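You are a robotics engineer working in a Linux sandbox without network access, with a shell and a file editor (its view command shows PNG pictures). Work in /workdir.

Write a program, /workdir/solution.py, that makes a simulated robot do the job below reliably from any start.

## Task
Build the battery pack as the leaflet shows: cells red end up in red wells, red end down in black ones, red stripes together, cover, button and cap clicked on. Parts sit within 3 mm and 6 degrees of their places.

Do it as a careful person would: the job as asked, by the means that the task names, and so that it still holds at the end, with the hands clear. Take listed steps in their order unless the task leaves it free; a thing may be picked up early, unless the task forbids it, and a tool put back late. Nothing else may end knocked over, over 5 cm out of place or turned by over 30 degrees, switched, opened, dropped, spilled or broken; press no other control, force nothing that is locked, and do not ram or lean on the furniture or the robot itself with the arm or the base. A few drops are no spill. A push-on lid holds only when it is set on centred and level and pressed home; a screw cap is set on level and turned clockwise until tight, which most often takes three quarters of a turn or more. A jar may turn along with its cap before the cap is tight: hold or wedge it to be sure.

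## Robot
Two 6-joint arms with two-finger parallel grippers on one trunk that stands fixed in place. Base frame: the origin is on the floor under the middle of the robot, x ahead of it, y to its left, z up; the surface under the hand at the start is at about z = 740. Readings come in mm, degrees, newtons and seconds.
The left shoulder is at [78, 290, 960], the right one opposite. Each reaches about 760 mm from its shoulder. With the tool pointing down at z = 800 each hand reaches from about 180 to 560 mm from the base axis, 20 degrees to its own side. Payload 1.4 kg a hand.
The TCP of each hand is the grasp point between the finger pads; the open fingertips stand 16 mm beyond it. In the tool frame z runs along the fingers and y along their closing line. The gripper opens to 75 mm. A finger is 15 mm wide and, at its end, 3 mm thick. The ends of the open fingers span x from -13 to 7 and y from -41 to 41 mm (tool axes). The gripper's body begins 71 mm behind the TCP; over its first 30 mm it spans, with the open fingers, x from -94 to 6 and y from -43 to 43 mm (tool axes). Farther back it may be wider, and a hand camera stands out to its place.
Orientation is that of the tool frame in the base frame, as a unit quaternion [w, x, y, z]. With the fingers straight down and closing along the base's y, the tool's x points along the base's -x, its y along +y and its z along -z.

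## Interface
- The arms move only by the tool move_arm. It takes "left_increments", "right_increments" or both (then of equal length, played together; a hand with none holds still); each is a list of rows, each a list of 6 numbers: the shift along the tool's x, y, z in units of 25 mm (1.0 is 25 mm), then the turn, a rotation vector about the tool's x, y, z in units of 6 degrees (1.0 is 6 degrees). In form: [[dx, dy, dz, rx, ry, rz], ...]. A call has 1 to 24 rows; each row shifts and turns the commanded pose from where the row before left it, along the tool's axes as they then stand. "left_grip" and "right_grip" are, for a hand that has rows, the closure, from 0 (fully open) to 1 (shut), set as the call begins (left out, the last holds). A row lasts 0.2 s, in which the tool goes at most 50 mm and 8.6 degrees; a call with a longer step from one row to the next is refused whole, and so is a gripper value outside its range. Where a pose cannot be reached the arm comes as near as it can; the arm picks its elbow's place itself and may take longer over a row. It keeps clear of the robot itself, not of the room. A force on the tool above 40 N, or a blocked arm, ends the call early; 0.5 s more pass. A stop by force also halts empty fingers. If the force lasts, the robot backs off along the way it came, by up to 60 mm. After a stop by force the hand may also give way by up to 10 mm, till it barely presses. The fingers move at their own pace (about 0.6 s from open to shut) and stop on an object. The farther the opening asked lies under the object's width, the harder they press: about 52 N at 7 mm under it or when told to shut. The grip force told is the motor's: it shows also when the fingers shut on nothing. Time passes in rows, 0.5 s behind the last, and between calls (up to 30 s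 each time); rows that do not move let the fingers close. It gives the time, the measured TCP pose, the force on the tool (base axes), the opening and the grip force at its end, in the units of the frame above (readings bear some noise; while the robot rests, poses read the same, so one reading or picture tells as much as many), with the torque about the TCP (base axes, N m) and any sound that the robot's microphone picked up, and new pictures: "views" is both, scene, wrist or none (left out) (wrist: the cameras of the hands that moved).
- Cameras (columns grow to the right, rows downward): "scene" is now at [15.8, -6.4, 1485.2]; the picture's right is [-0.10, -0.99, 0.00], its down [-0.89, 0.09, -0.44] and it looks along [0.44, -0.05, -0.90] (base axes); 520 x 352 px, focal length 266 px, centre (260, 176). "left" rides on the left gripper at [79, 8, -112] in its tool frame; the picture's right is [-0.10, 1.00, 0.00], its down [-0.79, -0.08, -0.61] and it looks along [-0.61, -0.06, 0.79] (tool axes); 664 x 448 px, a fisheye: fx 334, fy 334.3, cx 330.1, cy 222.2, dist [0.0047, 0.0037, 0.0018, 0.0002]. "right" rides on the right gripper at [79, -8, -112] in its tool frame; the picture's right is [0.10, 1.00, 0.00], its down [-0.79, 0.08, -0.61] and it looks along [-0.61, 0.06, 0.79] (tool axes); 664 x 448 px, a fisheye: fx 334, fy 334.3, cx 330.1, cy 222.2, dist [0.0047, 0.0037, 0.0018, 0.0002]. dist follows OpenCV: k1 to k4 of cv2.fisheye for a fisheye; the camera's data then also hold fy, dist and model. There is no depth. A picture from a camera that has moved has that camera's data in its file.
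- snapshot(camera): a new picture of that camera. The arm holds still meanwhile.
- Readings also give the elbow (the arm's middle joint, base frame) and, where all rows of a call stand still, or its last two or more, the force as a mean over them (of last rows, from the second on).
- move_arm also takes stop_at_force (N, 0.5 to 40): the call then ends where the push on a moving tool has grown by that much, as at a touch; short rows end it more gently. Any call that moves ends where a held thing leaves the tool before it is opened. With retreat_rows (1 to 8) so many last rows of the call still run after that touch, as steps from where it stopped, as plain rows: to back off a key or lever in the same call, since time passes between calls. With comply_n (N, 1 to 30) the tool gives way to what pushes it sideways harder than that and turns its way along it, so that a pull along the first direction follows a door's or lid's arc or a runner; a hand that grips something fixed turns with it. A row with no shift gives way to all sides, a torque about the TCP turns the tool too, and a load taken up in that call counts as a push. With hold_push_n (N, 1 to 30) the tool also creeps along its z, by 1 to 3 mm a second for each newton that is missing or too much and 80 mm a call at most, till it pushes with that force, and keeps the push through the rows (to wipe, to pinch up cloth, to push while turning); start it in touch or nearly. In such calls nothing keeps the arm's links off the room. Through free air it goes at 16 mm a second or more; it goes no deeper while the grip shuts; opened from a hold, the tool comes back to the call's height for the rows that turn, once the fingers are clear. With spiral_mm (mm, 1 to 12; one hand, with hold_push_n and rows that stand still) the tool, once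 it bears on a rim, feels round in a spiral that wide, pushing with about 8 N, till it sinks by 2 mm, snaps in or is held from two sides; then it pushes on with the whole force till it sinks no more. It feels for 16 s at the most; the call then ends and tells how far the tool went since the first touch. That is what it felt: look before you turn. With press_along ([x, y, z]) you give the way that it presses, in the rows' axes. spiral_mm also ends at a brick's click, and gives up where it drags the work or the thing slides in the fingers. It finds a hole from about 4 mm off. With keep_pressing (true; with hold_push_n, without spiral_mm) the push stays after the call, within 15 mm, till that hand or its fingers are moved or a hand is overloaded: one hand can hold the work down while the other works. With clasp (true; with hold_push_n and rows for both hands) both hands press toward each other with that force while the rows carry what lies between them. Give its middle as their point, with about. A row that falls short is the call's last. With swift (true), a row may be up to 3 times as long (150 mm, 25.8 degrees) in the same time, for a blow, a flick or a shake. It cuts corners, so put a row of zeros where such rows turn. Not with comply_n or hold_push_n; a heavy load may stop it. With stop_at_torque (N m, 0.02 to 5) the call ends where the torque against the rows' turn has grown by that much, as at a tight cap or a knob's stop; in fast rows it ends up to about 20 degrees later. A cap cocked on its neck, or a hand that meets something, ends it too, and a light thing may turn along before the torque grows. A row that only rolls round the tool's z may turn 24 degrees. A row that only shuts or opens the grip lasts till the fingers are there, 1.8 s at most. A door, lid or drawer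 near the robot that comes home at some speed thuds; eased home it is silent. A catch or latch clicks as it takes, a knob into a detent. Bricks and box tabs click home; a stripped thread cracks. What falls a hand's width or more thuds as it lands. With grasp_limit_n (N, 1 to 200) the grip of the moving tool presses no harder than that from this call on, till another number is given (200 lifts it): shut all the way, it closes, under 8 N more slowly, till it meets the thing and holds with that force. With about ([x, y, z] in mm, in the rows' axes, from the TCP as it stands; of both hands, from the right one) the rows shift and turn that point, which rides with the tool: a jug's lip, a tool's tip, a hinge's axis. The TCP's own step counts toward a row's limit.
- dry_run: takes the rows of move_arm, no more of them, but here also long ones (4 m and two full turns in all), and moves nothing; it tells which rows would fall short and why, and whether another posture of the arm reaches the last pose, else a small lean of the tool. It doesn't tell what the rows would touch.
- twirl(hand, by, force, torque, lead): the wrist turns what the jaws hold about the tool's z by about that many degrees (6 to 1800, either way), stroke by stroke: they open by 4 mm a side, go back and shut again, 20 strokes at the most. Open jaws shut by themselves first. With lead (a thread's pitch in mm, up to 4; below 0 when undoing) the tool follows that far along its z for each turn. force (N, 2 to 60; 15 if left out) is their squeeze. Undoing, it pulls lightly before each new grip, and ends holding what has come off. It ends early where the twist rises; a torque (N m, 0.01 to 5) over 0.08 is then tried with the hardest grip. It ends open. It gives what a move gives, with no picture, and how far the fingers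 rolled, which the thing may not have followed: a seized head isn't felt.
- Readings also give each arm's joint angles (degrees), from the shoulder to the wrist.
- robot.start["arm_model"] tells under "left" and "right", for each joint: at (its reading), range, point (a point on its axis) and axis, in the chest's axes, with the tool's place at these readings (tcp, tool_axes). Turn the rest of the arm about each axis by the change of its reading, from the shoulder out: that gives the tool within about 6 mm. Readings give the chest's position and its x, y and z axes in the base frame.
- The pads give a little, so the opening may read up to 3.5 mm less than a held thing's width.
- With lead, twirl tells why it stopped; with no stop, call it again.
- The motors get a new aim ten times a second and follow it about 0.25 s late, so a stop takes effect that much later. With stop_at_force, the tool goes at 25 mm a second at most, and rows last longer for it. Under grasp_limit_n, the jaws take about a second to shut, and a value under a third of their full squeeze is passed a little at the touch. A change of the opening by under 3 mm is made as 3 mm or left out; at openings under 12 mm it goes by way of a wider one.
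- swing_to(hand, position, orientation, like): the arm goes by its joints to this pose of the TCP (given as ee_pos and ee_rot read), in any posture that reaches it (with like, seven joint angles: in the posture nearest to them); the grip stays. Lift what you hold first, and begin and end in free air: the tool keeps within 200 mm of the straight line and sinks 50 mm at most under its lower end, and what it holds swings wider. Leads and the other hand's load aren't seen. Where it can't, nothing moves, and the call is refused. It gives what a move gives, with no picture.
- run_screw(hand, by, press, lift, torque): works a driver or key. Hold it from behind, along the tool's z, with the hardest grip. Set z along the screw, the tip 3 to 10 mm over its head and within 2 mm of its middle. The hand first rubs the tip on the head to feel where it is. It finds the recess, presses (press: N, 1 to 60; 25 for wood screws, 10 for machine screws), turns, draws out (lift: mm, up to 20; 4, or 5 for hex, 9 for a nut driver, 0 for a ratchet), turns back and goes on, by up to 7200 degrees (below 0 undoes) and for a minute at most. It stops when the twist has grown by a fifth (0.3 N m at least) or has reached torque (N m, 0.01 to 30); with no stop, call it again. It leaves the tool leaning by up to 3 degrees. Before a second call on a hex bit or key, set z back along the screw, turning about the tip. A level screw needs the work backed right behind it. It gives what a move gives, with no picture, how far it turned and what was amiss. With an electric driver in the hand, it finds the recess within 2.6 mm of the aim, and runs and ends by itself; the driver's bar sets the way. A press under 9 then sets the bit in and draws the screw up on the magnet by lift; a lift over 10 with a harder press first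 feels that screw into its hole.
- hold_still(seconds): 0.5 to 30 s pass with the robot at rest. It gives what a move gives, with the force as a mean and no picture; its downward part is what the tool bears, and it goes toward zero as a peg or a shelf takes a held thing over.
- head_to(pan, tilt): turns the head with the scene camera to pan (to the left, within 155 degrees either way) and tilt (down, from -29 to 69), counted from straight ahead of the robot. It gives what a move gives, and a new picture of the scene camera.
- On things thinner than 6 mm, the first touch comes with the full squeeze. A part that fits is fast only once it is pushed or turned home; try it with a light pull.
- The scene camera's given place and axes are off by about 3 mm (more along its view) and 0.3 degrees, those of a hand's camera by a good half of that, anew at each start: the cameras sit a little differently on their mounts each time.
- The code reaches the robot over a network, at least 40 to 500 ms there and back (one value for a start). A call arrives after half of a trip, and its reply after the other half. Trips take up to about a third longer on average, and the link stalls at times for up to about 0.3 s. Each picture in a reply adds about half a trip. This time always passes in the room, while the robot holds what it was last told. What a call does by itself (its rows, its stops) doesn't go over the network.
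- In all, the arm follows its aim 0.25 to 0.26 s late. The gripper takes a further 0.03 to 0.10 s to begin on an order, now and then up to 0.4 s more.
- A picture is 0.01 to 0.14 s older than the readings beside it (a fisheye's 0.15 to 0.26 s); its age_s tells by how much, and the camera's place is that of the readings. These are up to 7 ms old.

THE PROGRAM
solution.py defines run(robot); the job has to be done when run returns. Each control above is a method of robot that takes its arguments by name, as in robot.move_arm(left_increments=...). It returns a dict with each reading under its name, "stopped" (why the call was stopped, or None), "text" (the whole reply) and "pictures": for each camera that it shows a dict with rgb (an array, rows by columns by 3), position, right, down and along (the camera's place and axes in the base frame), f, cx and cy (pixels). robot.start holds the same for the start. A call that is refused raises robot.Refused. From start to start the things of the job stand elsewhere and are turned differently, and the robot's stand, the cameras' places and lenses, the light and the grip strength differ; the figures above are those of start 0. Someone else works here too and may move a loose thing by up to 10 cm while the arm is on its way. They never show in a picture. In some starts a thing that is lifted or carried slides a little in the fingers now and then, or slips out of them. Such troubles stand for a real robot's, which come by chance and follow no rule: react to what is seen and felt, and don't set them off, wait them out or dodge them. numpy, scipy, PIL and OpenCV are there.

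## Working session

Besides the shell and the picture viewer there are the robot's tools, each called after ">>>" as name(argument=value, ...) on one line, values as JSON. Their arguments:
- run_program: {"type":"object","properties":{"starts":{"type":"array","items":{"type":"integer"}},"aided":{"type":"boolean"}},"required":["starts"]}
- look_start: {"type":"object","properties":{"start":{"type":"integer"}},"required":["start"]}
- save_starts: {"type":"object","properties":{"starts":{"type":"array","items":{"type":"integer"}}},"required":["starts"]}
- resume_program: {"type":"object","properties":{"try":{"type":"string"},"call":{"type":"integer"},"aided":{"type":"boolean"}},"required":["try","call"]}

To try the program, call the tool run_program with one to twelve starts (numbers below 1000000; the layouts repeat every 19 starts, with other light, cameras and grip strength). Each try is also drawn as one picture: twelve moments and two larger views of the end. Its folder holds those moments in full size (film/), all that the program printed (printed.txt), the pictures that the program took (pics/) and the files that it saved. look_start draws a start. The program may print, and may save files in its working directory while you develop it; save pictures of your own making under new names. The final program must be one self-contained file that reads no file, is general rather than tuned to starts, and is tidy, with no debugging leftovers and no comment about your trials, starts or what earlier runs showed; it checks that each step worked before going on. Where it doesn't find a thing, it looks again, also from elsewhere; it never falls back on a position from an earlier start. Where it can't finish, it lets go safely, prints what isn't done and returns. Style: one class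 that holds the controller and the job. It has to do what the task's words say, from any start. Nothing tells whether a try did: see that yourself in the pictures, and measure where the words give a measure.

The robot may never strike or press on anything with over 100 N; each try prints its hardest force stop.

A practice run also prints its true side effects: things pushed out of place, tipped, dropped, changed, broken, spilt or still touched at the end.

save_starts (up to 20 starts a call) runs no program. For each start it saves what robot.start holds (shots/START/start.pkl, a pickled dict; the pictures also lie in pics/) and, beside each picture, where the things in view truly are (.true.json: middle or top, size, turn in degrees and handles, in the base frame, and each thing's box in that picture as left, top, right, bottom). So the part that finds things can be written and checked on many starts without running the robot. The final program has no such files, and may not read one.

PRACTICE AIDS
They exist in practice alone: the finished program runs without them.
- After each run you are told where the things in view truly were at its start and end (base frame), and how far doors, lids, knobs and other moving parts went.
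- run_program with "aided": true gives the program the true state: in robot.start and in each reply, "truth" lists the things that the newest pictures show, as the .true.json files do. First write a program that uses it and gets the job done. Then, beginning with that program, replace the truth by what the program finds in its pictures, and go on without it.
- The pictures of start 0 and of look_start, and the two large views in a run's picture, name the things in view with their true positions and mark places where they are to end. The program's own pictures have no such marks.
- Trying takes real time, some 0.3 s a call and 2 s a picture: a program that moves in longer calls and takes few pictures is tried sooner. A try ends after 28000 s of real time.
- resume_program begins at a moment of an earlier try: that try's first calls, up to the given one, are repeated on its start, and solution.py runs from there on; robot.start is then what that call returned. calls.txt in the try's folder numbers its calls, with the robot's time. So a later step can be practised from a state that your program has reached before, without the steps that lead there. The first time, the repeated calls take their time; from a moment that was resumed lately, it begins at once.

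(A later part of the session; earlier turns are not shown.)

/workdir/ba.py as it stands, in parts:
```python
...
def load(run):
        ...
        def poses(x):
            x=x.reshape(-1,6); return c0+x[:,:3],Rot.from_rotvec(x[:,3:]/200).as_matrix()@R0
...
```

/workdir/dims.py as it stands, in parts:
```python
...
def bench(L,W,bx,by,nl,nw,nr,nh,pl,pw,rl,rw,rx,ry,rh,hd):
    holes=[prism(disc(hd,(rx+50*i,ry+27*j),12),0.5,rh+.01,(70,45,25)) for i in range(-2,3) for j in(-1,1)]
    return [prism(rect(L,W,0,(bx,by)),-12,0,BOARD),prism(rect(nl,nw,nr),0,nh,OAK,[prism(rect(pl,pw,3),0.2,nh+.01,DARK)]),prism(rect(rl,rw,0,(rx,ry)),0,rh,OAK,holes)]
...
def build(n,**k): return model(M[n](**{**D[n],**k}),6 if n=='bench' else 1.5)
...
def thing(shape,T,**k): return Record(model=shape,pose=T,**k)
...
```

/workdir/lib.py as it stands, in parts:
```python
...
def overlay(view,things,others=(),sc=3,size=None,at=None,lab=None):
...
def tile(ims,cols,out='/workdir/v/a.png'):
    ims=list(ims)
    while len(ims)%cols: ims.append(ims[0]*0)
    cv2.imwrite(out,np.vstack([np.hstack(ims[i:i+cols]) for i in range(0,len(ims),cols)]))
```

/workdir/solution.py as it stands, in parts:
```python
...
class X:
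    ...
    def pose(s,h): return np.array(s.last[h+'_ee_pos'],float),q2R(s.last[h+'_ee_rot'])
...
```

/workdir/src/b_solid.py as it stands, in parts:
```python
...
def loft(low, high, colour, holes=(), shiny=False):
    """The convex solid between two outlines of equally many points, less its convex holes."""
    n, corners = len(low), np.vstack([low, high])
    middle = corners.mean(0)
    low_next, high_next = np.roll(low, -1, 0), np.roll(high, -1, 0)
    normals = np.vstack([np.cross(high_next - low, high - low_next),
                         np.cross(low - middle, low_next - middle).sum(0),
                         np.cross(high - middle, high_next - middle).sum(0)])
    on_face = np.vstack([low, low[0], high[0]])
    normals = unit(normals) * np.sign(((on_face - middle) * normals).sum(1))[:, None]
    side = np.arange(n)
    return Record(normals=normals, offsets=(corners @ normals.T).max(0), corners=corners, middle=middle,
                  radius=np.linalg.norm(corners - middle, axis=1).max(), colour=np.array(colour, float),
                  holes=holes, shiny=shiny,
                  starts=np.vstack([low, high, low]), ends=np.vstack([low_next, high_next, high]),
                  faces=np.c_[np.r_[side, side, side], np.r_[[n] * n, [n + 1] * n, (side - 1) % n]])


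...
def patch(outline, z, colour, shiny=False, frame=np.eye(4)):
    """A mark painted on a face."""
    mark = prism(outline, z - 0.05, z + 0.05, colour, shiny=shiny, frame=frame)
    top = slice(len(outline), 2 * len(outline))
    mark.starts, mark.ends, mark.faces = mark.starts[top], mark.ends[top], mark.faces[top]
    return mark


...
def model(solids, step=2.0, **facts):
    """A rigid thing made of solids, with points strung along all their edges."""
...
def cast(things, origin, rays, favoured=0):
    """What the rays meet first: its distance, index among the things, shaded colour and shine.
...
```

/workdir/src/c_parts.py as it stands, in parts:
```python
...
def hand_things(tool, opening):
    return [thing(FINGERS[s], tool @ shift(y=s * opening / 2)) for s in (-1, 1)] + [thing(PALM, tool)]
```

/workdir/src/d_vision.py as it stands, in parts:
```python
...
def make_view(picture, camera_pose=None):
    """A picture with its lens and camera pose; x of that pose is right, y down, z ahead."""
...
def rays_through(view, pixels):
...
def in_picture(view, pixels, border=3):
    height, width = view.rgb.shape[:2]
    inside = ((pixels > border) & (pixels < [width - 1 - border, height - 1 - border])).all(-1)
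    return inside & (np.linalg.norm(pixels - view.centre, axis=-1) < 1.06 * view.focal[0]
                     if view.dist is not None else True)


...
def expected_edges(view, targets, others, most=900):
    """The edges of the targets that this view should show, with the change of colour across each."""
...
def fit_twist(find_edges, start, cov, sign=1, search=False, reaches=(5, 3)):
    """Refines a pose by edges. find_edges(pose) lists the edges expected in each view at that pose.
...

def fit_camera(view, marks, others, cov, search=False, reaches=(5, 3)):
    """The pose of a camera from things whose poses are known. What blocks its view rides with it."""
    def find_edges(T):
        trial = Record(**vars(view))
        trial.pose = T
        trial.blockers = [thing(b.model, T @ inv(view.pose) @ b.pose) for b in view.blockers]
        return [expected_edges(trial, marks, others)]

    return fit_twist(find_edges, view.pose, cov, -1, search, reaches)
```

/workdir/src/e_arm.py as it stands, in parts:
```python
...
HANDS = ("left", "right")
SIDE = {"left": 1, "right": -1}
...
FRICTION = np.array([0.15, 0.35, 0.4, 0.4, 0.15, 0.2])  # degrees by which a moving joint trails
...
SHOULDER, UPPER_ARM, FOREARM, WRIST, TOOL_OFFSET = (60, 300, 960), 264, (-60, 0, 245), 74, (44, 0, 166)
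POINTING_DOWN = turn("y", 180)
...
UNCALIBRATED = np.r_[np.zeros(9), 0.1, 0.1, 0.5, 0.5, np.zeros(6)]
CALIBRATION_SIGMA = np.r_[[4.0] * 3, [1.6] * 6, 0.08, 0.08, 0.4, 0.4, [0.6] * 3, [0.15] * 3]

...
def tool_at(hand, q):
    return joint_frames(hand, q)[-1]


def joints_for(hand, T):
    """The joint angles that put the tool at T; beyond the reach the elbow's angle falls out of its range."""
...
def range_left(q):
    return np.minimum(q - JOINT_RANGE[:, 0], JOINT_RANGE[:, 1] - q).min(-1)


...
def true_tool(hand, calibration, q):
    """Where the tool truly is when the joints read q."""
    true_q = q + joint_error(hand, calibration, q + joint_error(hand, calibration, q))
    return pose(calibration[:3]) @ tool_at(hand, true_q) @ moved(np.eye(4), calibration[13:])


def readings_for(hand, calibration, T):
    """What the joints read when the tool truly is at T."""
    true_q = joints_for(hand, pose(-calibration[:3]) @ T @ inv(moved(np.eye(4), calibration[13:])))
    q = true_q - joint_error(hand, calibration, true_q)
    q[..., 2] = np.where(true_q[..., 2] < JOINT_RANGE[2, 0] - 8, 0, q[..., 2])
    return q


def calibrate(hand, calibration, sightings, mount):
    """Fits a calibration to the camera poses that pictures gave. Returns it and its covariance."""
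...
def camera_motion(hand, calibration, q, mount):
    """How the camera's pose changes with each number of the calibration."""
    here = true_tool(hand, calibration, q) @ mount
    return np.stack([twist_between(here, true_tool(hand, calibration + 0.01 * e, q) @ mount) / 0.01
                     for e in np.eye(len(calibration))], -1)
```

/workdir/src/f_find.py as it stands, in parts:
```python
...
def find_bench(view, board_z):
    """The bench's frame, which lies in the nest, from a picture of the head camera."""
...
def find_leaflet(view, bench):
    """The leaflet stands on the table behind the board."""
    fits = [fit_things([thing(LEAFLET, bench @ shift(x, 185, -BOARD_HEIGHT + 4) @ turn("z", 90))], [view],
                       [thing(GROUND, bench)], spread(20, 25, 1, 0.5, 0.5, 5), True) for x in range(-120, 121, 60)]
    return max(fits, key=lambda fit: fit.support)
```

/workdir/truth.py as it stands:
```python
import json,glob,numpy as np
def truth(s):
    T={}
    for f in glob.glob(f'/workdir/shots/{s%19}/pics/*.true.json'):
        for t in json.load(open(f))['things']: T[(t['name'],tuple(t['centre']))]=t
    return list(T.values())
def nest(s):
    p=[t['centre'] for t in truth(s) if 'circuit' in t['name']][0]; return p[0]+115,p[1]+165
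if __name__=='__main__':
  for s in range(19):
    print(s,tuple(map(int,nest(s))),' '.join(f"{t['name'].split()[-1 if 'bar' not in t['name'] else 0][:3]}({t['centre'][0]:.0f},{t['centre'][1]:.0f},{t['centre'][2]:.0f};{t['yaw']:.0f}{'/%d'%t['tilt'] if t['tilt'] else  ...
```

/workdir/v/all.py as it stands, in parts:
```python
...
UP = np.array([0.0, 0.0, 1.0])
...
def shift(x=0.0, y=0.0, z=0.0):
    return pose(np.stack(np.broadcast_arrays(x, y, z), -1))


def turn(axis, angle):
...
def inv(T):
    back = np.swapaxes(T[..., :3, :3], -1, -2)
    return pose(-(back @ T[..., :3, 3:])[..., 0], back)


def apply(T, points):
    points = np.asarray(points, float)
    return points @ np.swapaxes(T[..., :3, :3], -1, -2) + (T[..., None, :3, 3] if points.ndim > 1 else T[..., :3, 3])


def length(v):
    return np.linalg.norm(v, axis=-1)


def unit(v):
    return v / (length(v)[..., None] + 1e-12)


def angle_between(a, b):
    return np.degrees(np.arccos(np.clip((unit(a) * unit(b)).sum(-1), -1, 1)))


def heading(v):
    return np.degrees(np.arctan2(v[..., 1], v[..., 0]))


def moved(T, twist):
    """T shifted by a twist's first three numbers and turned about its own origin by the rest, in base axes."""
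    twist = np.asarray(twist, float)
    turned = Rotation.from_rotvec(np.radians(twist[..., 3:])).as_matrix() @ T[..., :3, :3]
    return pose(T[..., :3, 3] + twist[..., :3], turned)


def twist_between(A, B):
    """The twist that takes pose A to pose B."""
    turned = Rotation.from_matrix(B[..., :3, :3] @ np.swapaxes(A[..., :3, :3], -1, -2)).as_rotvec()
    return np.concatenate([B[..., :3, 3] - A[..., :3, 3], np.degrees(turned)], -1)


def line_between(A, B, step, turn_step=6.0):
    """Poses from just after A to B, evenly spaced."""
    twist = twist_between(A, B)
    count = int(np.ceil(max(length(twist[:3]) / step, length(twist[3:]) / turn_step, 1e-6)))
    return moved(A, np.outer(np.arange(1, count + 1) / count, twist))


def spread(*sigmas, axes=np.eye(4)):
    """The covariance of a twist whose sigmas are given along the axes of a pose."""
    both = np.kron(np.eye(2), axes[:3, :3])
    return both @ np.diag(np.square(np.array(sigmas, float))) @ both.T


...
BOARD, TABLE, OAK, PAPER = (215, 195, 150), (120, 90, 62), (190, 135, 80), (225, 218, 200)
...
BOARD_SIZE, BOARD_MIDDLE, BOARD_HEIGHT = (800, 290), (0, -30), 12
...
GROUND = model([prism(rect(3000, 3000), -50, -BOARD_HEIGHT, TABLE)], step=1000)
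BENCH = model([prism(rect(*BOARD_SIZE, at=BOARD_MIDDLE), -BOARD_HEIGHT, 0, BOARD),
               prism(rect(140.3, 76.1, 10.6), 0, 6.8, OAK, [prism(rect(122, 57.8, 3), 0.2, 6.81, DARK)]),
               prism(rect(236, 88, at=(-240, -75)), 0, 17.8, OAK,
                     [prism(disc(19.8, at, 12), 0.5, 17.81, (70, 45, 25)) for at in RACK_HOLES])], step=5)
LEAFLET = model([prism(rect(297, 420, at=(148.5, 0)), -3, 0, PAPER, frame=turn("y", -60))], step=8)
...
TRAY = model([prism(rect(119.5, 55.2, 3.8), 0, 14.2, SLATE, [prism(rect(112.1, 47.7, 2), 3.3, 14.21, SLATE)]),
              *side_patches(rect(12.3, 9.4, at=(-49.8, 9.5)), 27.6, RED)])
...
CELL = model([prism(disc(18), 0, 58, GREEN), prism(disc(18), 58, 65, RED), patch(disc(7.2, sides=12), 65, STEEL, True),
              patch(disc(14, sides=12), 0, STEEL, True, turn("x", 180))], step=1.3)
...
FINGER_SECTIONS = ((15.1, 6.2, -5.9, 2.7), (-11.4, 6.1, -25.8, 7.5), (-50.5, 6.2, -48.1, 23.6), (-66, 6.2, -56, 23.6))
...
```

```bash
cd /workdir && python - <<'E'
s=open('/workdir/src/b_solid.py').read()
s=s.replace("holes=holes, shiny=shiny,\n","holes=holes, shiny=shiny, painted=False,\n")
s=s.replace("    mark.starts, mark.ends, mark.faces = mark.starts[top], mark.ends[top], mark.faces[top]\n","    mark.starts, mark.ends, mark.faces, mark.painted = mark.starts[top], mark.ends[top], mark.faces[top], True\n")
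open('/workdir/src/b_solid.py','w').write(s)
s=open('/workdir/src/e_arm.py').read()
s=s.replace("np.r_[[4.0] * 3,","np.r_[[5.0] * 3,")
open('/workdir/src/e_arm.py','w').write(s)
E
cat > src/g_paths.py <<'E'
# ---------------------------------------------------------------- room to move

def finger_cloud():
    """Balls (x, y, z, radius) that cover the finger at +y when the jaws are shut."""
    sections, balls = np.array(FINGER_SECTIONS), []
    for z in (16, 12, 8, 3, -3, -11, -20, -30, -40, -50, -62):
        front, back, thick = (np.interp(-z, -sections[:, 0], sections[:, k]) for k in (1, 2, 3))
        gap = 4 + (16 - z) / 10
        balls += [(x, y, z, (16 - z) / 30) for x in np.linspace(back, front, int((front - back) / gap) + 2)
                  for y in np.linspace(0, thick, int(thick / 12) + 2)]
    return np.array(balls)


FINGER_CLOUD = finger_cloud()
PALM_CLOUD = np.array([(x, y, z, 12) for x in np.linspace(-85, -2, 7) for y in np.linspace(-45, 45, 7) for z in (-73, -92)]
                      + [(x, 0, -140, 18) for x in range(0, 81, 16)]
                      + [(86, y, -121, 32) for y in (-8, 8)]
                      + [(-44, 0, -125, 42), (-44, 0, -170, 48), (-44, 0, -230, 70)], float)


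def hand_cloud(opening):
    one = FINGER_CLOUD + (0, opening / 2, 0, 0)
    return np.vstack([one, one * (1, -1, 1, 1), PALM_CLOUD])


def part_cloud(shape, T):
    """Points on a part's edges, for a part that lies at T in the tool frame."""
    points = shape.points[~shape.hollow]
    points = points[np.unique(np.round(points / 7), axis=0, return_index=True)[1]]
    return np.c_[apply(T, points), np.zeros(len(points))]


def distance_to(points, things, most):
    """How far points are from the nearest of the things, up to a limit; hollows count as filled."""
    gap, low, high = np.full(len(points), float(most)), points.min(0), points.max(0)
    for t in things:
        middle = apply(t.pose, t.model.middle)
        if length(middle - middle.clip(low, high)) > t.model.radius + most:
            continue
        local = apply(inv(t.pose), points)
        near = np.flatnonzero(((local > t.model.low - most) & (local < t.model.high + most)).all(1))
        for solid in t.model.solids if len(near) else ():
            if not solid.painted:
                gap[near] = np.minimum(gap[near], (local[near] @ solid.normals.T - solid.offsets).max(1))
    return gap


def clearance(tools, cloud, things, most=40):
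    """The room that is left round a cloud of balls, for each of the tool poses."""
    points, gap = apply(tools, cloud[:, :3]), np.empty(np.shape(tools)[:-2] + (len(cloud),))
    for group in (cloud[:, 3] <= 12, cloud[:, 3] > 12):
        if group.any():
            some = points[..., group, :]
            gap[..., group] = distance_to(some.reshape(-1, 3), things, most + cloud[group, 3].max()).reshape(some.shape[:-1])
    return np.minimum((gap - cloud[:, 3]).min(-1), most)


def travelled(tools):
    """The way covered along tool poses; a turn counts as the way of the hand's far corners."""
    twist = twist_between(tools[:-1], tools[1:])
    return np.r_[0, np.cumsum(np.maximum(length(twist[:, :3]), 5.0 * length(twist[:, 3:])) + 1e-6)]


def resampled(values, at, places):
    return np.stack([np.interp(places, at, column) for column in values.T], -1)


def raised(hand, calibration, q, height):
    """Joint angles along a lift by this height, drawn in toward the shoulder where the reach ends."""
    T, way = true_tool(hand, calibration, q), [q]
    inward = unit((np.multiply(SHOULDER, (1, SIDE[hand], 1)) - T[:3, 3]) * (1, 1, 0))
    for up in np.linspace(0, height, int(np.ceil(height / 15)) + 1)[1:]:
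        options = readings_for(hand, calibration, pose(up * UP + np.outer(np.arange(0, 160, 4), inward)) @ T)
        fine = np.flatnonzero(range_left(options) > min(2, range_left(q)) - 0.01)
        way += [options[fine[0]]] if len(fine) else []
    return way


def find_path(hand, calibration, start, goal, cloud, things, margin=20):
    """Joint angles from start to goal, up, over and down again, as low as leaves room; with the room left."""
    ends = true_tool(hand, calibration, np.array([start, goal]))
    lows, at_ends = apply(ends, cloud[:, :3])[..., 2].min(1), clearance(ends, cloud, things)
    levels = [lows.min()] + [z for z in lows.min() + np.arange(20, 260, 25)]
    best = None
    for level in levels:
        first, last = (raised(hand, calibration, q, max(0, level - low)) for q, low in zip((start, goal), lows))
        corners = np.array(first[:-1] + list(np.linspace(first[-1], last[-1], 12)) + last[-2::-1])
        way = travelled(true_tool(hand, calibration, corners))
        places = np.linspace(0, way[-1], int(way[-1] / 9) + 3)
        path = resampled(corners, way, places)
        room = clearance(true_tool(hand, calibration, path), cloud, things)
        wanted = np.minimum(margin, np.minimum(at_ends[0] - 1.5 + 0.2 * np.maximum(places - 70, 0),
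                                               at_ends[1] - 1.5 + 0.2 * np.maximum(way[-1] - places - 70, 0)))
        found = Record(joints=path, way=places, room=room, lack=(wanted - room).max())
        best = found if best is None or found.lack < best.lack - 1 else best
        if found.lack <= 0:
            break
    return best


def paced(path, fastest=40.0):
    """One set of joint angles for each row: slow at the ends and where room is scarce."""
    step = np.clip(1.2 * path.room, 9, fastest)
    step[[0, -1]] = 7
    step = np.sqrt((step ** 2 + 22 * abs(path.way[:, None] - path.way)).min(1))
    rows = np.r_[0, np.cumsum(np.diff(path.way) * 2 / (step[1:] + step[:-1]))]
    return resampled(path.joints, rows, np.linspace(0, rows[-1], int(np.ceil(rows[-1])) + 1)[1:])


def viewpoints(hand, mount, point, distance):
    """Tool poses from which the hand's camera sees a point clear of the fingers, with their awkwardness."""
    yaw, lean = (a.ravel() for a in np.meshgrid(np.arange(-100, 101, 20), np.arange(-20, 51, 10)))
    outward = heading(point - np.multiply(SHOULDER, (1, SIDE[hand], 1)))
    seen_at = mount[:3, 3] + distance * np.array([-np.sin(np.radians(16)), 0, np.cos(np.radians(16))])
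    tools = pose(point) @ turn("z", outward / 2 + yaw) @ turn("y", -lean) @ POINTING_DOWN @ pose(-seen_at)
    return tools, (yaw / 40) ** 2 + ((lean + 5) / 20) ** 2


E
cat > src/k_robot.py <<'E'
# ---------------------------------------------------------------- the controller

UNMODELLED = spread(0.6, 0.6, 0.6, 0.2, 0.2, 0.2)
PARKED = np.array([-35.0, 0, 105, 75, 90, -20])


class Stuck(Exception):
    """The job cannot go on."""


class PackBuilder:
    def __init__(self, robot):
        self.robot, self.reading = robot, robot.start
        self.arms = {hand: Record(command=self.read_pose(hand), calibration=UNCALIBRATED, sightings=[], nudge=np.eye(4),
                                  cov=np.diag(CALIBRATION_SIGMA ** 2), held=None, parked=False,
                                  mount=inv(self.read_pose(hand)) @ make_view(robot.start["pictures"][hand]).pose)
                     for hand in HANDS}
        self.bench, self.furniture, self.pack, self.loose, self.views = None, [], [], [], []

    # ------------------------------------------------------------ readings

    def read_pose(self, hand):
        w, *vector = self.reading[hand + "_ee_rot"]
        return pose(self.reading[hand + "_ee_pos"], Rotation.from_quat([*vector, w]).as_matrix())

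    def joints(self, hand):
        return joints_for(hand, self.read_pose(hand))

    def opening(self, hand):
        return max(0.0, self.reading[hand + "_width"])

    def tool(self, hand):
        """The true pose of the tool."""
        return true_tool(hand, self.arms[hand].calibration, self.joints(hand)) @ self.arms[hand].nudge

    def joints_to(self, hand, tool):
        return readings_for(hand, self.arms[hand].calibration, tool @ inv(self.arms[hand].nudge))

    def things(self, *but):
        return [t for t in self.furniture + self.pack + self.loose if not any(t is b for b in but)]

    # ------------------------------------------------------------ moving

    def play(self, commands, opening=None, look=False):
        """Sends joint angles, one set for each row, to one hand or both. Tells whether all rows ran."""
        rows = {}
        for hand, joints in commands.items():
            last, rows[hand] = self.arms[hand].command, []
            for T in tool_at(hand, joints):
                for step in line_between(last, T, 48, 8.3):
                    rows[hand].append((twist_between(np.eye(4), inv(last) @ step) / np.repeat([25, 6], 3), step))
                    last = step
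        count = max(map(len, rows.values())) + 2 * look
        for first in range(0, count, 24):
            order = {"views": "wrist" if look and first + 24 >= count else "none"}
            for hand, all_rows in rows.items():
                some = (all_rows + [(np.zeros(6), all_rows[-1][1])] * count)[first:min(first + 24, count)]
                order[hand + "_increments"] = [row.tolist() for row, _ in some]
                self.arms[hand].command = some[-1][1]
                if opening is not None:
                    order[hand + "_grip"] = float(np.clip(1 - opening / 75, 0, 1))
            self.reading = self.robot.move_arm(**order)
            if self.reading["stopped"]:
                for hand in commands:
                    self.anchor(hand)
                return False
        return True

    def anchor(self, hand):
        """Makes the arm's present pose its commanded one."""
        self.arms[hand].command = self.read_pose(hand)
        try:
            self.reading = self.robot.swing_to(hand=hand, position=self.reading[hand + "_ee_pos"],
                                               orientation=self.reading[hand + "_ee_rot"],
                                               like=self.reading[hand + "_joint angles"])
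        except self.robot.Refused:
            pass

    def follow(self, hand, joints, opening=None, look=False):
        """Leads the joints through the given angles, each ahead of its friction."""
        change = np.diff(np.vstack([self.joints(hand), joints]), axis=0)
        self.arms[hand].parked = False
        return self.play({hand: joints + FRICTION * np.clip(change / 0.12, -1, 1)}, opening, look)

    def cloud(self, hand, opening=None):
        held = self.arms[hand].held
        cloud = hand_cloud(max(self.opening(hand), opening or 0))
        return cloud if held is None else np.vstack([cloud, part_cloud(held.model, held.in_tool)])

    def travel(self, hand, joints, opening=None, look=False):
        """Goes through free air to the given joint angles, with the other arm out of the way."""
        other = HANDS[hand == "left"]
        if not self.arms[other].parked and joints is not PARKED:
            self.park(other)
        for _ in range(3):
            path = find_path(hand, self.arms[hand].calibration, self.joints(hand), joints,
                             self.cloud(hand, opening), self.things())
            if self.follow(hand, paced(path), opening, look):
                if length(tool_at(hand, joints)[:3, 3] - self.read_pose(hand)[:3, 3]) < 12:
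                    return True
                self.anchor(hand)
        return False

    def park(self, hand):
        self.travel(hand, PARKED)
        self.arms[hand].parked = True

    # ------------------------------------------------------------ looking

    def picture(self, hand):
        pictures = self.reading["pictures"]
        return pictures.pop(hand) if hand in pictures else self.robot.snapshot(camera=hand)["pictures"][hand]

    def find_mount(self, hand, picture):
        """The fingers in the picture tell how the camera sits on the hand."""
        arm, (*fingers, palm) = self.arms[hand], hand_things(np.eye(4), self.opening(hand))
        cov = spread(0.9, 0.9, 3, 0.03, 0.03, 0.03, axes=arm.mount)
        fit = fit_camera(make_view(picture, arm.mount), fingers, [palm], cov, reaches=(10, 6, 3))
        arm.mount = fit.pose if fit.support > 0.5 else arm.mount

    def look(self, hand):
        """A picture of the hand's camera. The bench in it tells the camera's true pose and calibrates the arm."""
        arm, q = self.arms[hand], self.joints(hand)
        view = make_view(self.picture(hand), true_tool(hand, arm.calibration, q) @ arm.mount)

        def blockers():
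            tool = view.pose @ inv(arm.mount)
            return hand_things(tool, self.opening(hand)) + [thing(arm.held.model, tool @ arm.held.in_tool) for _ in [0] if arm.held]

        view.blockers = blockers()
        motion = camera_motion(hand, arm.calibration, q, arm.mount)
        cov = motion @ arm.cov @ motion.T + UNMODELLED
        fit = find_camera(view, self.bench, self.things(self.bench), cov)
        if fit.support > 0.55 and fit.count > 30:
            weight = np.linalg.inv(np.linalg.inv(fit.information + 1e-6 * np.eye(6)) + UNMODELLED)
            arm.sightings.append(Record(q=q, camera=fit.pose, weight=weight))
            arm.calibration, arm.cov = calibrate(hand, arm.calibration, arm.sightings, arm.mount)
            view.pose = fit.pose
        arm.nudge = inv(true_tool(hand, arm.calibration, q)) @ view.pose @ inv(arm.mount)
        view.blockers, view.fit = blockers(), fit
        balance(view, self.things())
        self.views.append(view)
        return view

    def look_at(self, point, distance=300, hands=HANDS, unlike=()):
        """A picture of a point from where a hand gets easily, and not from where the given views were taken."""
        options = []
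        for hand in hands:
            tools, cost = viewpoints(hand, self.arms[hand].mount, point, distance)
            q, eyes = self.joints_to(hand, tools), apply(tools, self.arms[hand].mount[:3, 3])
            cost = cost + np.maximum(0, -SIDE[hand] * point[1] / 40) + 2 * self.arms[hand].parked
            for view in unlike:
                cost += 12 * np.exp(-(angle_between(eyes - point, view.pose[:3, 3] - point) / 20) ** 2)
            options += [(cost[k], hand, tools[k], q[k]) for k in np.flatnonzero(range_left(q) > 4)]
        for _, hand, tool, q in sorted(options, key=lambda option: option[0]):
            if clearance(tool, hand_cloud(0), self.things()) > 25 and self.travel(hand, q, opening=0, look=True):
                return self.look(hand)
        return None

    def find_furniture(self):
        """With both arms aside, the head camera finds the bench and the leaflet."""
        for hand in HANDS:
            self.find_mount(hand, self.reading["pictures"].pop(hand))
        self.play({hand: np.linspace(self.joints(hand), PARKED, 9)[1:] for hand in HANDS})
        for pan, tilt in ((0, 62), (15, 55), (-15, 55), (0, 68), (0, 45)):
            self.reading = self.robot.head_to(pan=pan, tilt=tilt)
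            view = make_view(self.reading["pictures"]["scene"])
            fit = find_bench(view, 740 + BOARD_HEIGHT)
            if fit.support > 0.6:
                break
        else:
            raise Stuck("the bench is not to be seen")
        for arm in self.arms.values():
            arm.parked = True
        self.bench, self.pack = thing(BENCH, fit.pose), [thing(TRAY, fit.pose)]
        self.furniture = [self.bench, thing(GROUND, fit.pose), thing(LEAFLET, find_leaflet(view, fit.pose).pose)]
        balance(view, self.things())
        self.overview = view

    def survey(self):
        """Pictures of the whole bench, each half by the hand on its side."""
        for hand in HANDS:
            for x, y in ((70, -70), (110, -170), (280, -170), (430, -130), (380, 50), (230, 60), (60, 60)):
                self.look_at(apply(self.bench.pose, (-SIDE[hand] * x, y, 0)), hands=[hand])


E
cat >> src/f_find.py <<'E'
def find_camera(view, bench, others, cov):
    """A camera's pose from the bench; while the arm is little known, the search starts from many guesses."""
    doubt = np.sqrt(np.trace(cov[3:, 3:]))
    if doubt < 1.5:
        return fit_camera(view, [bench], others, cov, doubt > 0.6)
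    guess, fits = view.pose, []
    for twist in np.random.default_rng(0).multivariate_normal(np.zeros(6), cov, 40) * (np.arange(40) > 0)[:, None]:
        fits.append(fit_camera(from_elsewhere(view, moved(guess, twist)), [bench], others, cov, True, (8, 5, 3)))
        if len(fits) > 2 and max(fit.support for fit in fits) > 0.75:
            break
    return max(fits, key=lambda fit: fit.support)


def balance(view, things):
    """Sets a view's gain so that the board, or else the table, shows its usual colour."""
    height, width = view.rgb.shape[:2]
    pixels = np.stack(np.meshgrid(np.arange(8, width, 16), np.arange(8, height, 16)), -1).reshape(-1, 2)
    pixels = pixels[in_picture(view, pixels)]
    hit = cast([*things, *view.blockers], view.pose[:3, 3], rays_through(view, pixels))
    for colour in (BOARD, TABLE):
        on_it = pixels[(abs(hit.colour - colour) < 1).all(1) & (hit.depth < 900)]
        if len(on_it) > 25:
            seen = np.percentile(view.rgb[on_it[:, 1], on_it[:, 0]], 60, axis=0)
            view.gain = (np.array(colour) / np.maximum(seen, 10)).astype(np.float32)
            return


E
python - <<'E'
s=open('/workdir/src/d_vision.py').read()
a=s.index('def fit_camera(')
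s=s[:a]+'''def from_elsewhere(view, T):
    """The view with another guess of its camera's pose. What blocks the view rides with the camera."""
    blockers = [thing(b.model, T @ inv(view.pose) @ b.pose) for b in view.blockers]
    return Record(**{**vars(view), "pose": T, "blockers": blockers})


def fit_camera(view, marks, others, cov, search=False, reaches=(5, 3)):
    """The pose of a camera from things whose poses are known."""
    return fit_twist(lambda T: [expected_edges(from_elsewhere(view, T), marks, others)], view.pose, cov, -1, search, reaches)


'''
open('/workdir/src/d_vision.py','w').write(s)
E
mkdir -p dev; cat > dev/survey.py <<'E'
import pickle,time
np.set_printoptions(suppress=True,precision=1,linewidth=200)
def slim(v): return Record(**{k:x for k,x in vars(v).items() if k not in('blockers','fit')})
def run(robot):
    b=PackBuilder(robot); log=open('log.txt','w'); V=[]; seen={}
    look=b.look
    def look2(h):
        arm=b.arms[h]; pred=true_tool(h,arm.calibration,b.joints(h))@arm.mount; t=time.process_time()
        v=look(h); print(h,b.reading['clock'],'sup %.2f'%v.fit.support,v.fit.count,twist_between(pred,v.pose),'nudge',twist_between(np.eye(4),arm.nudge),'cpu %.1f'%(time.process_time()-t),file=log,flush=True)
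        w=slim(v); w.hand=h; w.tool=b.tool(h); w.opening=b.opening(h); w.q=b.joints(h); w.support=v.fit.support; V.append(w)
        for t in b.reading.get('truth',[]): seen[t['name'],tuple(t['centre'])]=t
        return v
    b.look=look2
    b.find_furniture(); b.survey()
    for h in HANDS: print(h,b.arms[h].calibration,file=log)
    pickle.dump(dict(V=V,scene=slim(b.overview),bench=b.bench.pose,leaf=b.furniture[2].pose,truth=list(seen.values()),arms={h:(a.calibration,a.mount) for h,a in b.arms.items()}),open('survey.pkl','wb'))
    print('min support',min(v.support for v in V),len(V))
E
cat > build.sh <<'E'
#!/bin/bash
# usage: build.sh [dev files...]  -> solution.py
cd /workdir; cat src/*.py "$@" > solution.py; python -m py_compile solution.py && wc -l solution.py
E
chmod +x build.sh; ./build.sh dev/survey.py
cat > t.py <<'E'
from lib import *
for h in HANDS: print(tool_at(h,PARKED))
b=shift(436,44,752)@turn('z',-90)
things=[thing(BENCH,b),thing(GROUND,b),thing(TRAY,b),thing(CELL,shift(330,200,752))]
g=joints_for('left',shift(380,120,800)@POINTING_DOWN); s=joints_for('left',shift(290,260,790)@POINTING_DOWN)
t=time.time(); p=find_path('left',UNCALIBRATED*0,s,g,hand_cloud(30),things); print(time.time()-t,p.lack,len(hand_cloud(3))); print(tool_at('left',paced(p))[:,:3,3])
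E
python t.py
```

```text
973 solution.py
[[ -1.   -0.3  -0.  240.5]
 [ -0.3   1.   -0.  444.7]
 [  0.   -0.   -1.  978.5]
 [  0.    0.    0.    1. ]]
[[  -1.     0.3   -0.   240.5]
 [   0.3    1.     0.  -444.7]
 [   0.     0.    -1.   978.5]
 [   0.     0.     0.     1. ]]
0.08579015731811523 -1.5 423
[[290.1 260.  801.3]
 [290.1 260.  821.6]
 [290.1 260.  851.2]
 [308.7 242.8 863.1]
 [331.5 216.8 865.5]
 [351.7 186.8 865.7]
 [367.7 155.2 864. ]
 [379.7 121.3 860.1]
 [380.1 120.  831.6]
 [380.1 120.  811.3]
 [380.  120.  800. ]]
```

>>> run_program(starts=[1,2,10], aided=true)

```text
start 1: the program ran to its end; ended at 53 s after 17 calls; force stops 0; side effects: none; picture: runs/008_start1/film.png
truly, at the start (base frame, mm): cell cradle middle [189.0, 378.0, 759.0], turned 90.0 degrees; lithium cell middle [188.0, 138.0, 772.0], turned -107.0 degrees; lithium cell middle [338.0, 184.0, 784.0], turned -90.0 degrees; lithium cell middle [284.0, 234.0, 784.0], turned -90.0 degrees; lithium cell middle [338.0, 234.0, 784.0], turned -90.0 degrees; lithium cell middle [284.0, 284.0, 784.0], turned -90.0 degrees; lithium cell middle [418.0, 289.0, 784.0], turned 145.0 degrees; lithium cell middle [284.0, 334.0, 784.0], turned -90.0 degrees; lithium cell middle [338.0, 334.0, 784.0], turned -90.0 degrees; lithium cell middle [284.0, 429.0, 784.0], turned -138.0 degrees; lithium cell middle [338.0, 384.0, 784.0], turned -90.0 degrees; contact carrier middle [466.0, -209.0, 767.0], turned 18.0 degrees; narrow bus bar middle [344.0, -338.0, 759.0], turned -168.0 degrees; wide bus bar middle [331.0, -273.0, 759.0], turned -1.0 degrees; wide bus bar middle [338.0, -185.0, 759.0], turned 31.0 degrees; circuit board middle [271.0, -121.0, 770.0], turned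 -90.0 degrees
truly, at the end (base frame, mm): cell cradle middle [189.0, 378.0, 759.0], turned 90.0 degrees; lithium cell middle [188.0, 138.0, 772.0], turned -107.0 degrees; lithium cell middle [338.0, 184.0, 784.0], turned -90.0 degrees; lithium cell middle [284.0, 234.0, 784.0], turned -90.0 degrees; lithium cell middle [338.0, 234.0, 784.0], turned -90.0 degrees; lithium cell middle [284.0, 284.0, 784.0], turned -90.0 degrees; lithium cell middle [418.0, 289.0, 784.0], turned 145.0 degrees; lithium cell middle [284.0, 334.0, 784.0], turned -90.0 degrees; lithium cell middle [338.0, 334.0, 784.0], turned -90.0 degrees; lithium cell middle [284.0, 429.0, 784.0], turned -138.0 degrees; lithium cell middle [338.0, 384.0, 784.0], turned -90.0 degrees; contact carrier middle [466.0, -209.0, 767.0], turned 18.0 degrees; narrow bus bar middle [344.0, -338.0, 759.0], turned -168.0 degrees; wide bus bar middle [331.0, -273.0, 759.0], turned -1.0 degrees; wide bus bar middle [338.0, -185.0, 759.0], turned 31.0 degrees; circuit board middle [271.0, -121.0, 770.0], turned -90.0 degrees
min support 0.7246594451953301 14

start 2: the program ran to its end; ended at 49 s after 17 calls; force stops 0; side effects: none; picture: runs/008_start2/film.png
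truly, at the start (base frame, mm): cell cradle middle [562.0, 344.0, 764.0], turned 127.0 degrees; lithium cell middle [434.0, 234.0, 784.0], turned -90.0 degrees; lithium cell middle [488.0, 234.0, 784.0], turned -90.0 degrees; lithium cell middle [434.0, 284.0, 784.0], turned -90.0 degrees; lithium cell middle [488.0, 284.0, 784.0], turned -90.0 degrees; lithium cell middle [434.0, 334.0, 784.0], turned -90.0 degrees; lithium cell middle [488.0, 334.0, 784.0], turned -90.0 degrees; lithium cell middle [434.0, 384.0, 784.0], turned -90.0 degrees; lithium cell middle [488.0, 384.0, 784.0], turned -90.0 degrees; lithium cell middle [366.0, 507.0, 772.0], turned 150.0 degrees; lithium cell middle [488.0, 434.0, 784.0], turned -90.0 degrees; contact carrier middle [620.0, 21.0, 767.0], turned 78.0 degrees; narrow bus bar middle [544.0, -134.0, 759.0], turned 138.0 degrees; wide bus bar middle [598.0, -77.0, 759.0], turned 65.0 degrees; wide bus bar middle [476.0, -171.0, 759.0], turned -114.0 degrees; circuit board middle [421.0, -71.0, 770.0], turned -90.0 degrees
truly, at the end (base frame, mm): cell cradle middle [562.0, 344.0, 764.0], turned 127.0 degrees; lithium cell middle [434.0, 234.0, 784.0], turned -90.0 degrees; lithium cell middle [488.0, 234.0, 784.0], turned -90.0 degrees; lithium cell middle [434.0, 284.0, 784.0], turned -90.0 degrees; lithium cell middle [488.0, 284.0, 784.0], turned -90.0 degrees; lithium cell middle [434.0, 334.0, 784.0], turned -90.0 degrees; lithium cell middle [488.0, 334.0, 784.0], turned -90.0 degrees; lithium cell middle [434.0, 384.0, 784.0], turned -90.0 degrees; lithium cell middle [488.0, 384.0, 784.0], turned -90.0 degrees; lithium cell middle [366.0, 507.0, 772.0], turned 150.0 degrees; lithium cell middle [488.0, 434.0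, 784.0], turned -90.0 degrees; contact carrier middle [620.0, 21.0, 767.0], turned 78.0 degrees; narrow bus bar middle [544.0, -134.0, 759.0], turned 138.0 degrees; wide bus bar middle [598.0, -77.0, 759.0], turned 65.0 degrees; wide bus bar middle [476.0, -171.0, 759.0], turned -114.0 degrees; circuit board middle [421.0, -71.0, 770.0], turned -90.0 degrees
min support 0.45472241426943105 14

start 10: the program ran to its end; ended at 58 s after 17 calls; force stops 0; side effects: none; picture: runs/008_start10/film.png
truly, at the start (base frame, mm): cell cradle middle [450.0, 338.0, 764.0], turned -15.0 degrees; lithium cell middle [246.0, 221.0, 784.0], turned 151.0 degrees; lithium cell middle [338.0, 234.0, 784.0], turned -90.0 degrees; lithium cell middle [284.0, 284.0, 784.0], turned -90.0 degrees; lithium cell middle [338.0, 284.0, 784.0], turned -90.0 degrees; lithium cell middle [284.0, 334.0, 784.0], turned -90.0 degrees; lithium cell middle [338.0, 334.0, 784.0], turned -90.0 degrees; lithium cell middle [284.0, 384.0, 784.0], turned -90.0 degrees; lithium cell middle [338.0, 384.0, 784.0], turned -90.0 degrees; lithium cell middle [250.0, 466.0, 784.0], turned -95.0 degrees; lithium cell middle [338.0, 434.0, 784.0], turned -90.0 degrees; contact carrier middle [530.0, -202.0, 761.0], turned -102.0 degrees; narrow bus bar middle [362.0, -245.0, 759.0], turned -89.0 degrees; wide bus bar middle [300.0, -242.0, 759.0], turned 95.0 degrees; wide bus bar middle [509.0, -34.0, 755.0], turned -177.0 degrees; circuit board middle [271.0, -71.0, 770.0], turned -90.0 degrees
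truly, at the end (base frame, mm): cell cradle middle [450.0, 338.0, 764.0], turned -15.0 degrees; lithium cell middle [246.0, 221.0, 784.0], turned 151.0 degrees; lithium cell middle [338.0, 234.0, 784.0], turned -90.0 degrees; lithium cell middle [284.0, 284.0, 784.0], turned -90.0 degrees; lithium cell middle [338.0, 284.0, 784.0], turned -90.0 degrees; lithium cell middle [284.0, 334.0, 784.0], turned -90.0 degrees; lithium cell middle [338.0, 334.0, 784.0], turned -90.0 degrees; lithium cell middle [284.0, 384.0, 784.0], turned -90.0 degrees; lithium cell middle [338.0, 384.0, 784.0], turned -90.0 degrees; lithium cell middle [250.0, 466.0, 784.0], turned -95.0 degrees; lithium cell middle [338.0, 434.0, 784.0], turned -90.0 degrees; contact carrier middle [530.0, -202.0, 761.0], turned -102.0 degrees; narrow bus bar middle [362.0, -245.0, 759.0], turned -89.0 degrees; wide bus bar middle [300.0, -242.0, 759.0], turned 95.0 degrees; wide bus bar middle [509.0, -34.0, 755.0], turned -177.0 degrees; circuit board middle [271.0, -71.0, 770.0], turned -90.0 degrees
min support 0.4778187403058697 14
```

```bash
cd /workdir; cat runs/008_start1/log.txt runs/008_start2/log.txt; cat > t.py <<'E'
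from lib import *
D=pickle.load(open('runs/008_start2/survey.pkl','rb')); b=D['bench']
ims=[]
for v in D['V'][:12]:
    v.blockers=hand_things(v.tool,v.opening)
    ims.append(overlay(v,[thing(BENCH,b),thing(LEAFLET,D['leaf'])],[thing(GROUND,b)],.72,lab='%.2f'%v.support))
tile(ims,4)
E
python t.py
```

```text
left 9.4 sup 0.79 548 [-13.2 -11.2  -2.4  -0.9  -5.2   2.3] nudge [ 0.2  0.   0.1 -0.  -0.1 -0. ] cpu 0.6
left 12.5 sup 0.77 598 [-0.2 -1.6  0.6  0.1 -0.   0.1] nudge [-0.1 -0.2 -0.1 -0.1  0.  -0.1] cpu 0.1
left 15.6 sup 0.77 611 [-0.6  0.9  0.4 -0.3 -0.  -0.2] nudge [-0.1 -0.1 -0.1  0.2  0.   0.2] cpu 0.1
left 18.6 sup 0.81 580 [ 0.4  1.1 -0.5 -0.3 -0.2 -0.1] nudge [-0.3 -0.1  0.3  0.2 -0.1  0.1] cpu 0.1
left 21.4 sup 0.76 263 [-1.3  0.6  0.7 -0.1 -0.   0.2] nudge [ 0.5  0.5 -0.3  0.1 -0.  -0.1] cpu 0.1
left 24.2 sup 0.83 300 [-0.6  0.6 -0.  -0.  -0.1  0.1] nudge [ 0.4  0.5 -0.1  0.  -0.1 -0. ] cpu 0.1
left 27.0 sup 0.81 342 [-0.7 -0.6 -0.4 -0.  -0.1  0.1] nudge [ 0.3 -0.4  0.2 -0.  -0.1 -0. ] cpu 0.1
right 35.1 sup 0.77 683 [-7.9  0.5 -0.3  3.4 -2.6 -0.6] nudge [ 0.2  0.   0.2 -0.  -0.1  0. ] cpu 0.7
right 38.1 sup 0.78 370 [-0.1  1.  -0.6  0.1 -0.1 -0.2] nudge [-0.3  0.3  0.1  0.  -0.   0.1] cpu 0.1
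right 41.1 sup 0.78 606 [-0.3 -1.   2.6  0.7 -0.1 -0. ] nudge [-0.2  0.6 -0.5 -0.4  0.  -0.1] cpu 0.1
right 44.0 sup 0.86 312 [ 1.  -2.   0.6  0.8 -0.5  0.1] nudge [-0.6  0.8 -0.6 -0.6 -0.3 -0.2] cpu 0.1
right 46.8 sup 0.74 203 [-0.1 -1.3  2.   0.4 -0.5 -0. ] nudge [-0.6 -0.2 -1.5 -0.4 -0.3  0. ] cpu 0.1
right 49.6 sup 0.72 339 [-0.4 -0.8  1.   0.1 -0.2  0. ] nudge [ 0.  -0.4 -0.7 -0.1 -0.1 -0. ] cpu 0.1
right 52.4 sup 0.77 540 [-0.7 -0.5 -0.3 -0.1 -0.1  0.1] nudge [ 0.4 -0.2  0.   0.1 -0.1 -0.1] cpu 0.1
left [-13.3  -2.8  -4.8   0.3  -0.9  -1.1  -2.2   1.6   2.9   0.    0.1   0.7   0.6   0.1  -0.1   0.   -0.   -0.1  -0. ]
right [-10.9  -4.   -3.5  -0.4  -0.5  -1.2  -2.   -1.1   0.2   0.1   0.1   0.7   0.7   0.1   0.1   0.   -0.   -0.2  -0. ]
left 8.2 sup 0.80 491 [ 5.2  0.8  8.4  1.   0.6 -0.9] nudge [-0.2  0.1 -0.2  0.   0.1  0. ] cpu 0.6
left 11.2 sup 0.80 642 [ 2.  -1.7 -0.7  0.   0.3 -0.2] nudge [-0.5 -0.7  0.2 -0.   0.1  0.1] cpu 0.1
left 14.1 sup 0.58 606 [ 0.2  1.   0.6 -0.4 -0.2  0. ] nudge [-0.5 -0.2 -0.4  0.3 -0.1  0. ] cpu 0.1
left 16.8 sup 0.53 603 [0. 0. 0. 0. 0. 0.] nudge [ 0. -0.  0.  0. -0.  0.] cpu 0.1
left 19.2 sup 0.55 252 [-0.3  1.1 -0.1 -0.1 -0.4  0.2] nudge [-0.2  0.6 -0.2  0.2 -0.2 -0.2] cpu 0.1
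left 21.9 sup 0.83 356 [-0.3 -1.5 -0.6 -0.4  0.1 -0.2] nudge [ 0.3 -1.7  0.2  0.3  0.   0.1] cpu 0.1
left 24.5 sup 0.85 318 [ 0.  -0.  -0.6  0.3 -0.  -0.1] nudge [ 0.3  0.1  0.4 -0.2  0.   0.2] cpu 0.1
right 32.7 sup 0.76 635 [ 1.2 -6.5  2.9  2.2 -1.4  1. ] nudge [ 0.2  0.1  0.1 -0.  -0.1 -0. ] cpu 0.6
right 35.6 sup 0.78 724 [ 0.6  0.3 -0.7 -0.   0.2 -0.3] nudge [-0.2 -0.1  0.3 -0.   0.1  0.1] cpu 0.1
right 38.3 sup 0.77 796 [-1.   0.8  1.3  0.4  0.   0.2] nudge [-0.   1.  -0.4 -0.2  0.  -0.1] cpu 0.1
right 41.0 sup 0.73 383 [-1.1 -3.2  1.2  0.5 -0.5 -0.2] nudge [-0.7 -0.6 -1.1 -0.4 -0.4  0.1] cpu 0.1
right 43.4 sup 0.45 221 [0. 0. 0. 0. 0. 0.] nudge [-0. -0.  0.  0.  0. -0.] cpu 0.1
right 45.8 sup 0.79 348 [ 0.3  0.4  1.3  0.5 -0.5  0.2] nudge [-0.8  0.9 -1.2 -0.3 -0.3 -0.1] cpu 0.1
right 48.5 sup 0.72 511 [-0.3 -0.9 -0.6 -0.2 -0.1  0.3] nudge [ 0.3 -0.1  0.2 -0.  -0.1 -0.3] cpu 0.1
left [ 5.6 -3.   1.3 -0.   0.5 -1.2  1.9  0.6 -1.1  0.1  0.1  0.5  0.5  0.1 -0.1 -0.2 -0.  -0.   0. ]
right [-7.5 -1.2 -1.6 -1.1 -0.3 -0.8 -1.  -1.5 -1.9  0.1  0.1  0.4  0.6 -0.2 -0.  -0.  -0.  -0.  -0. ]
```

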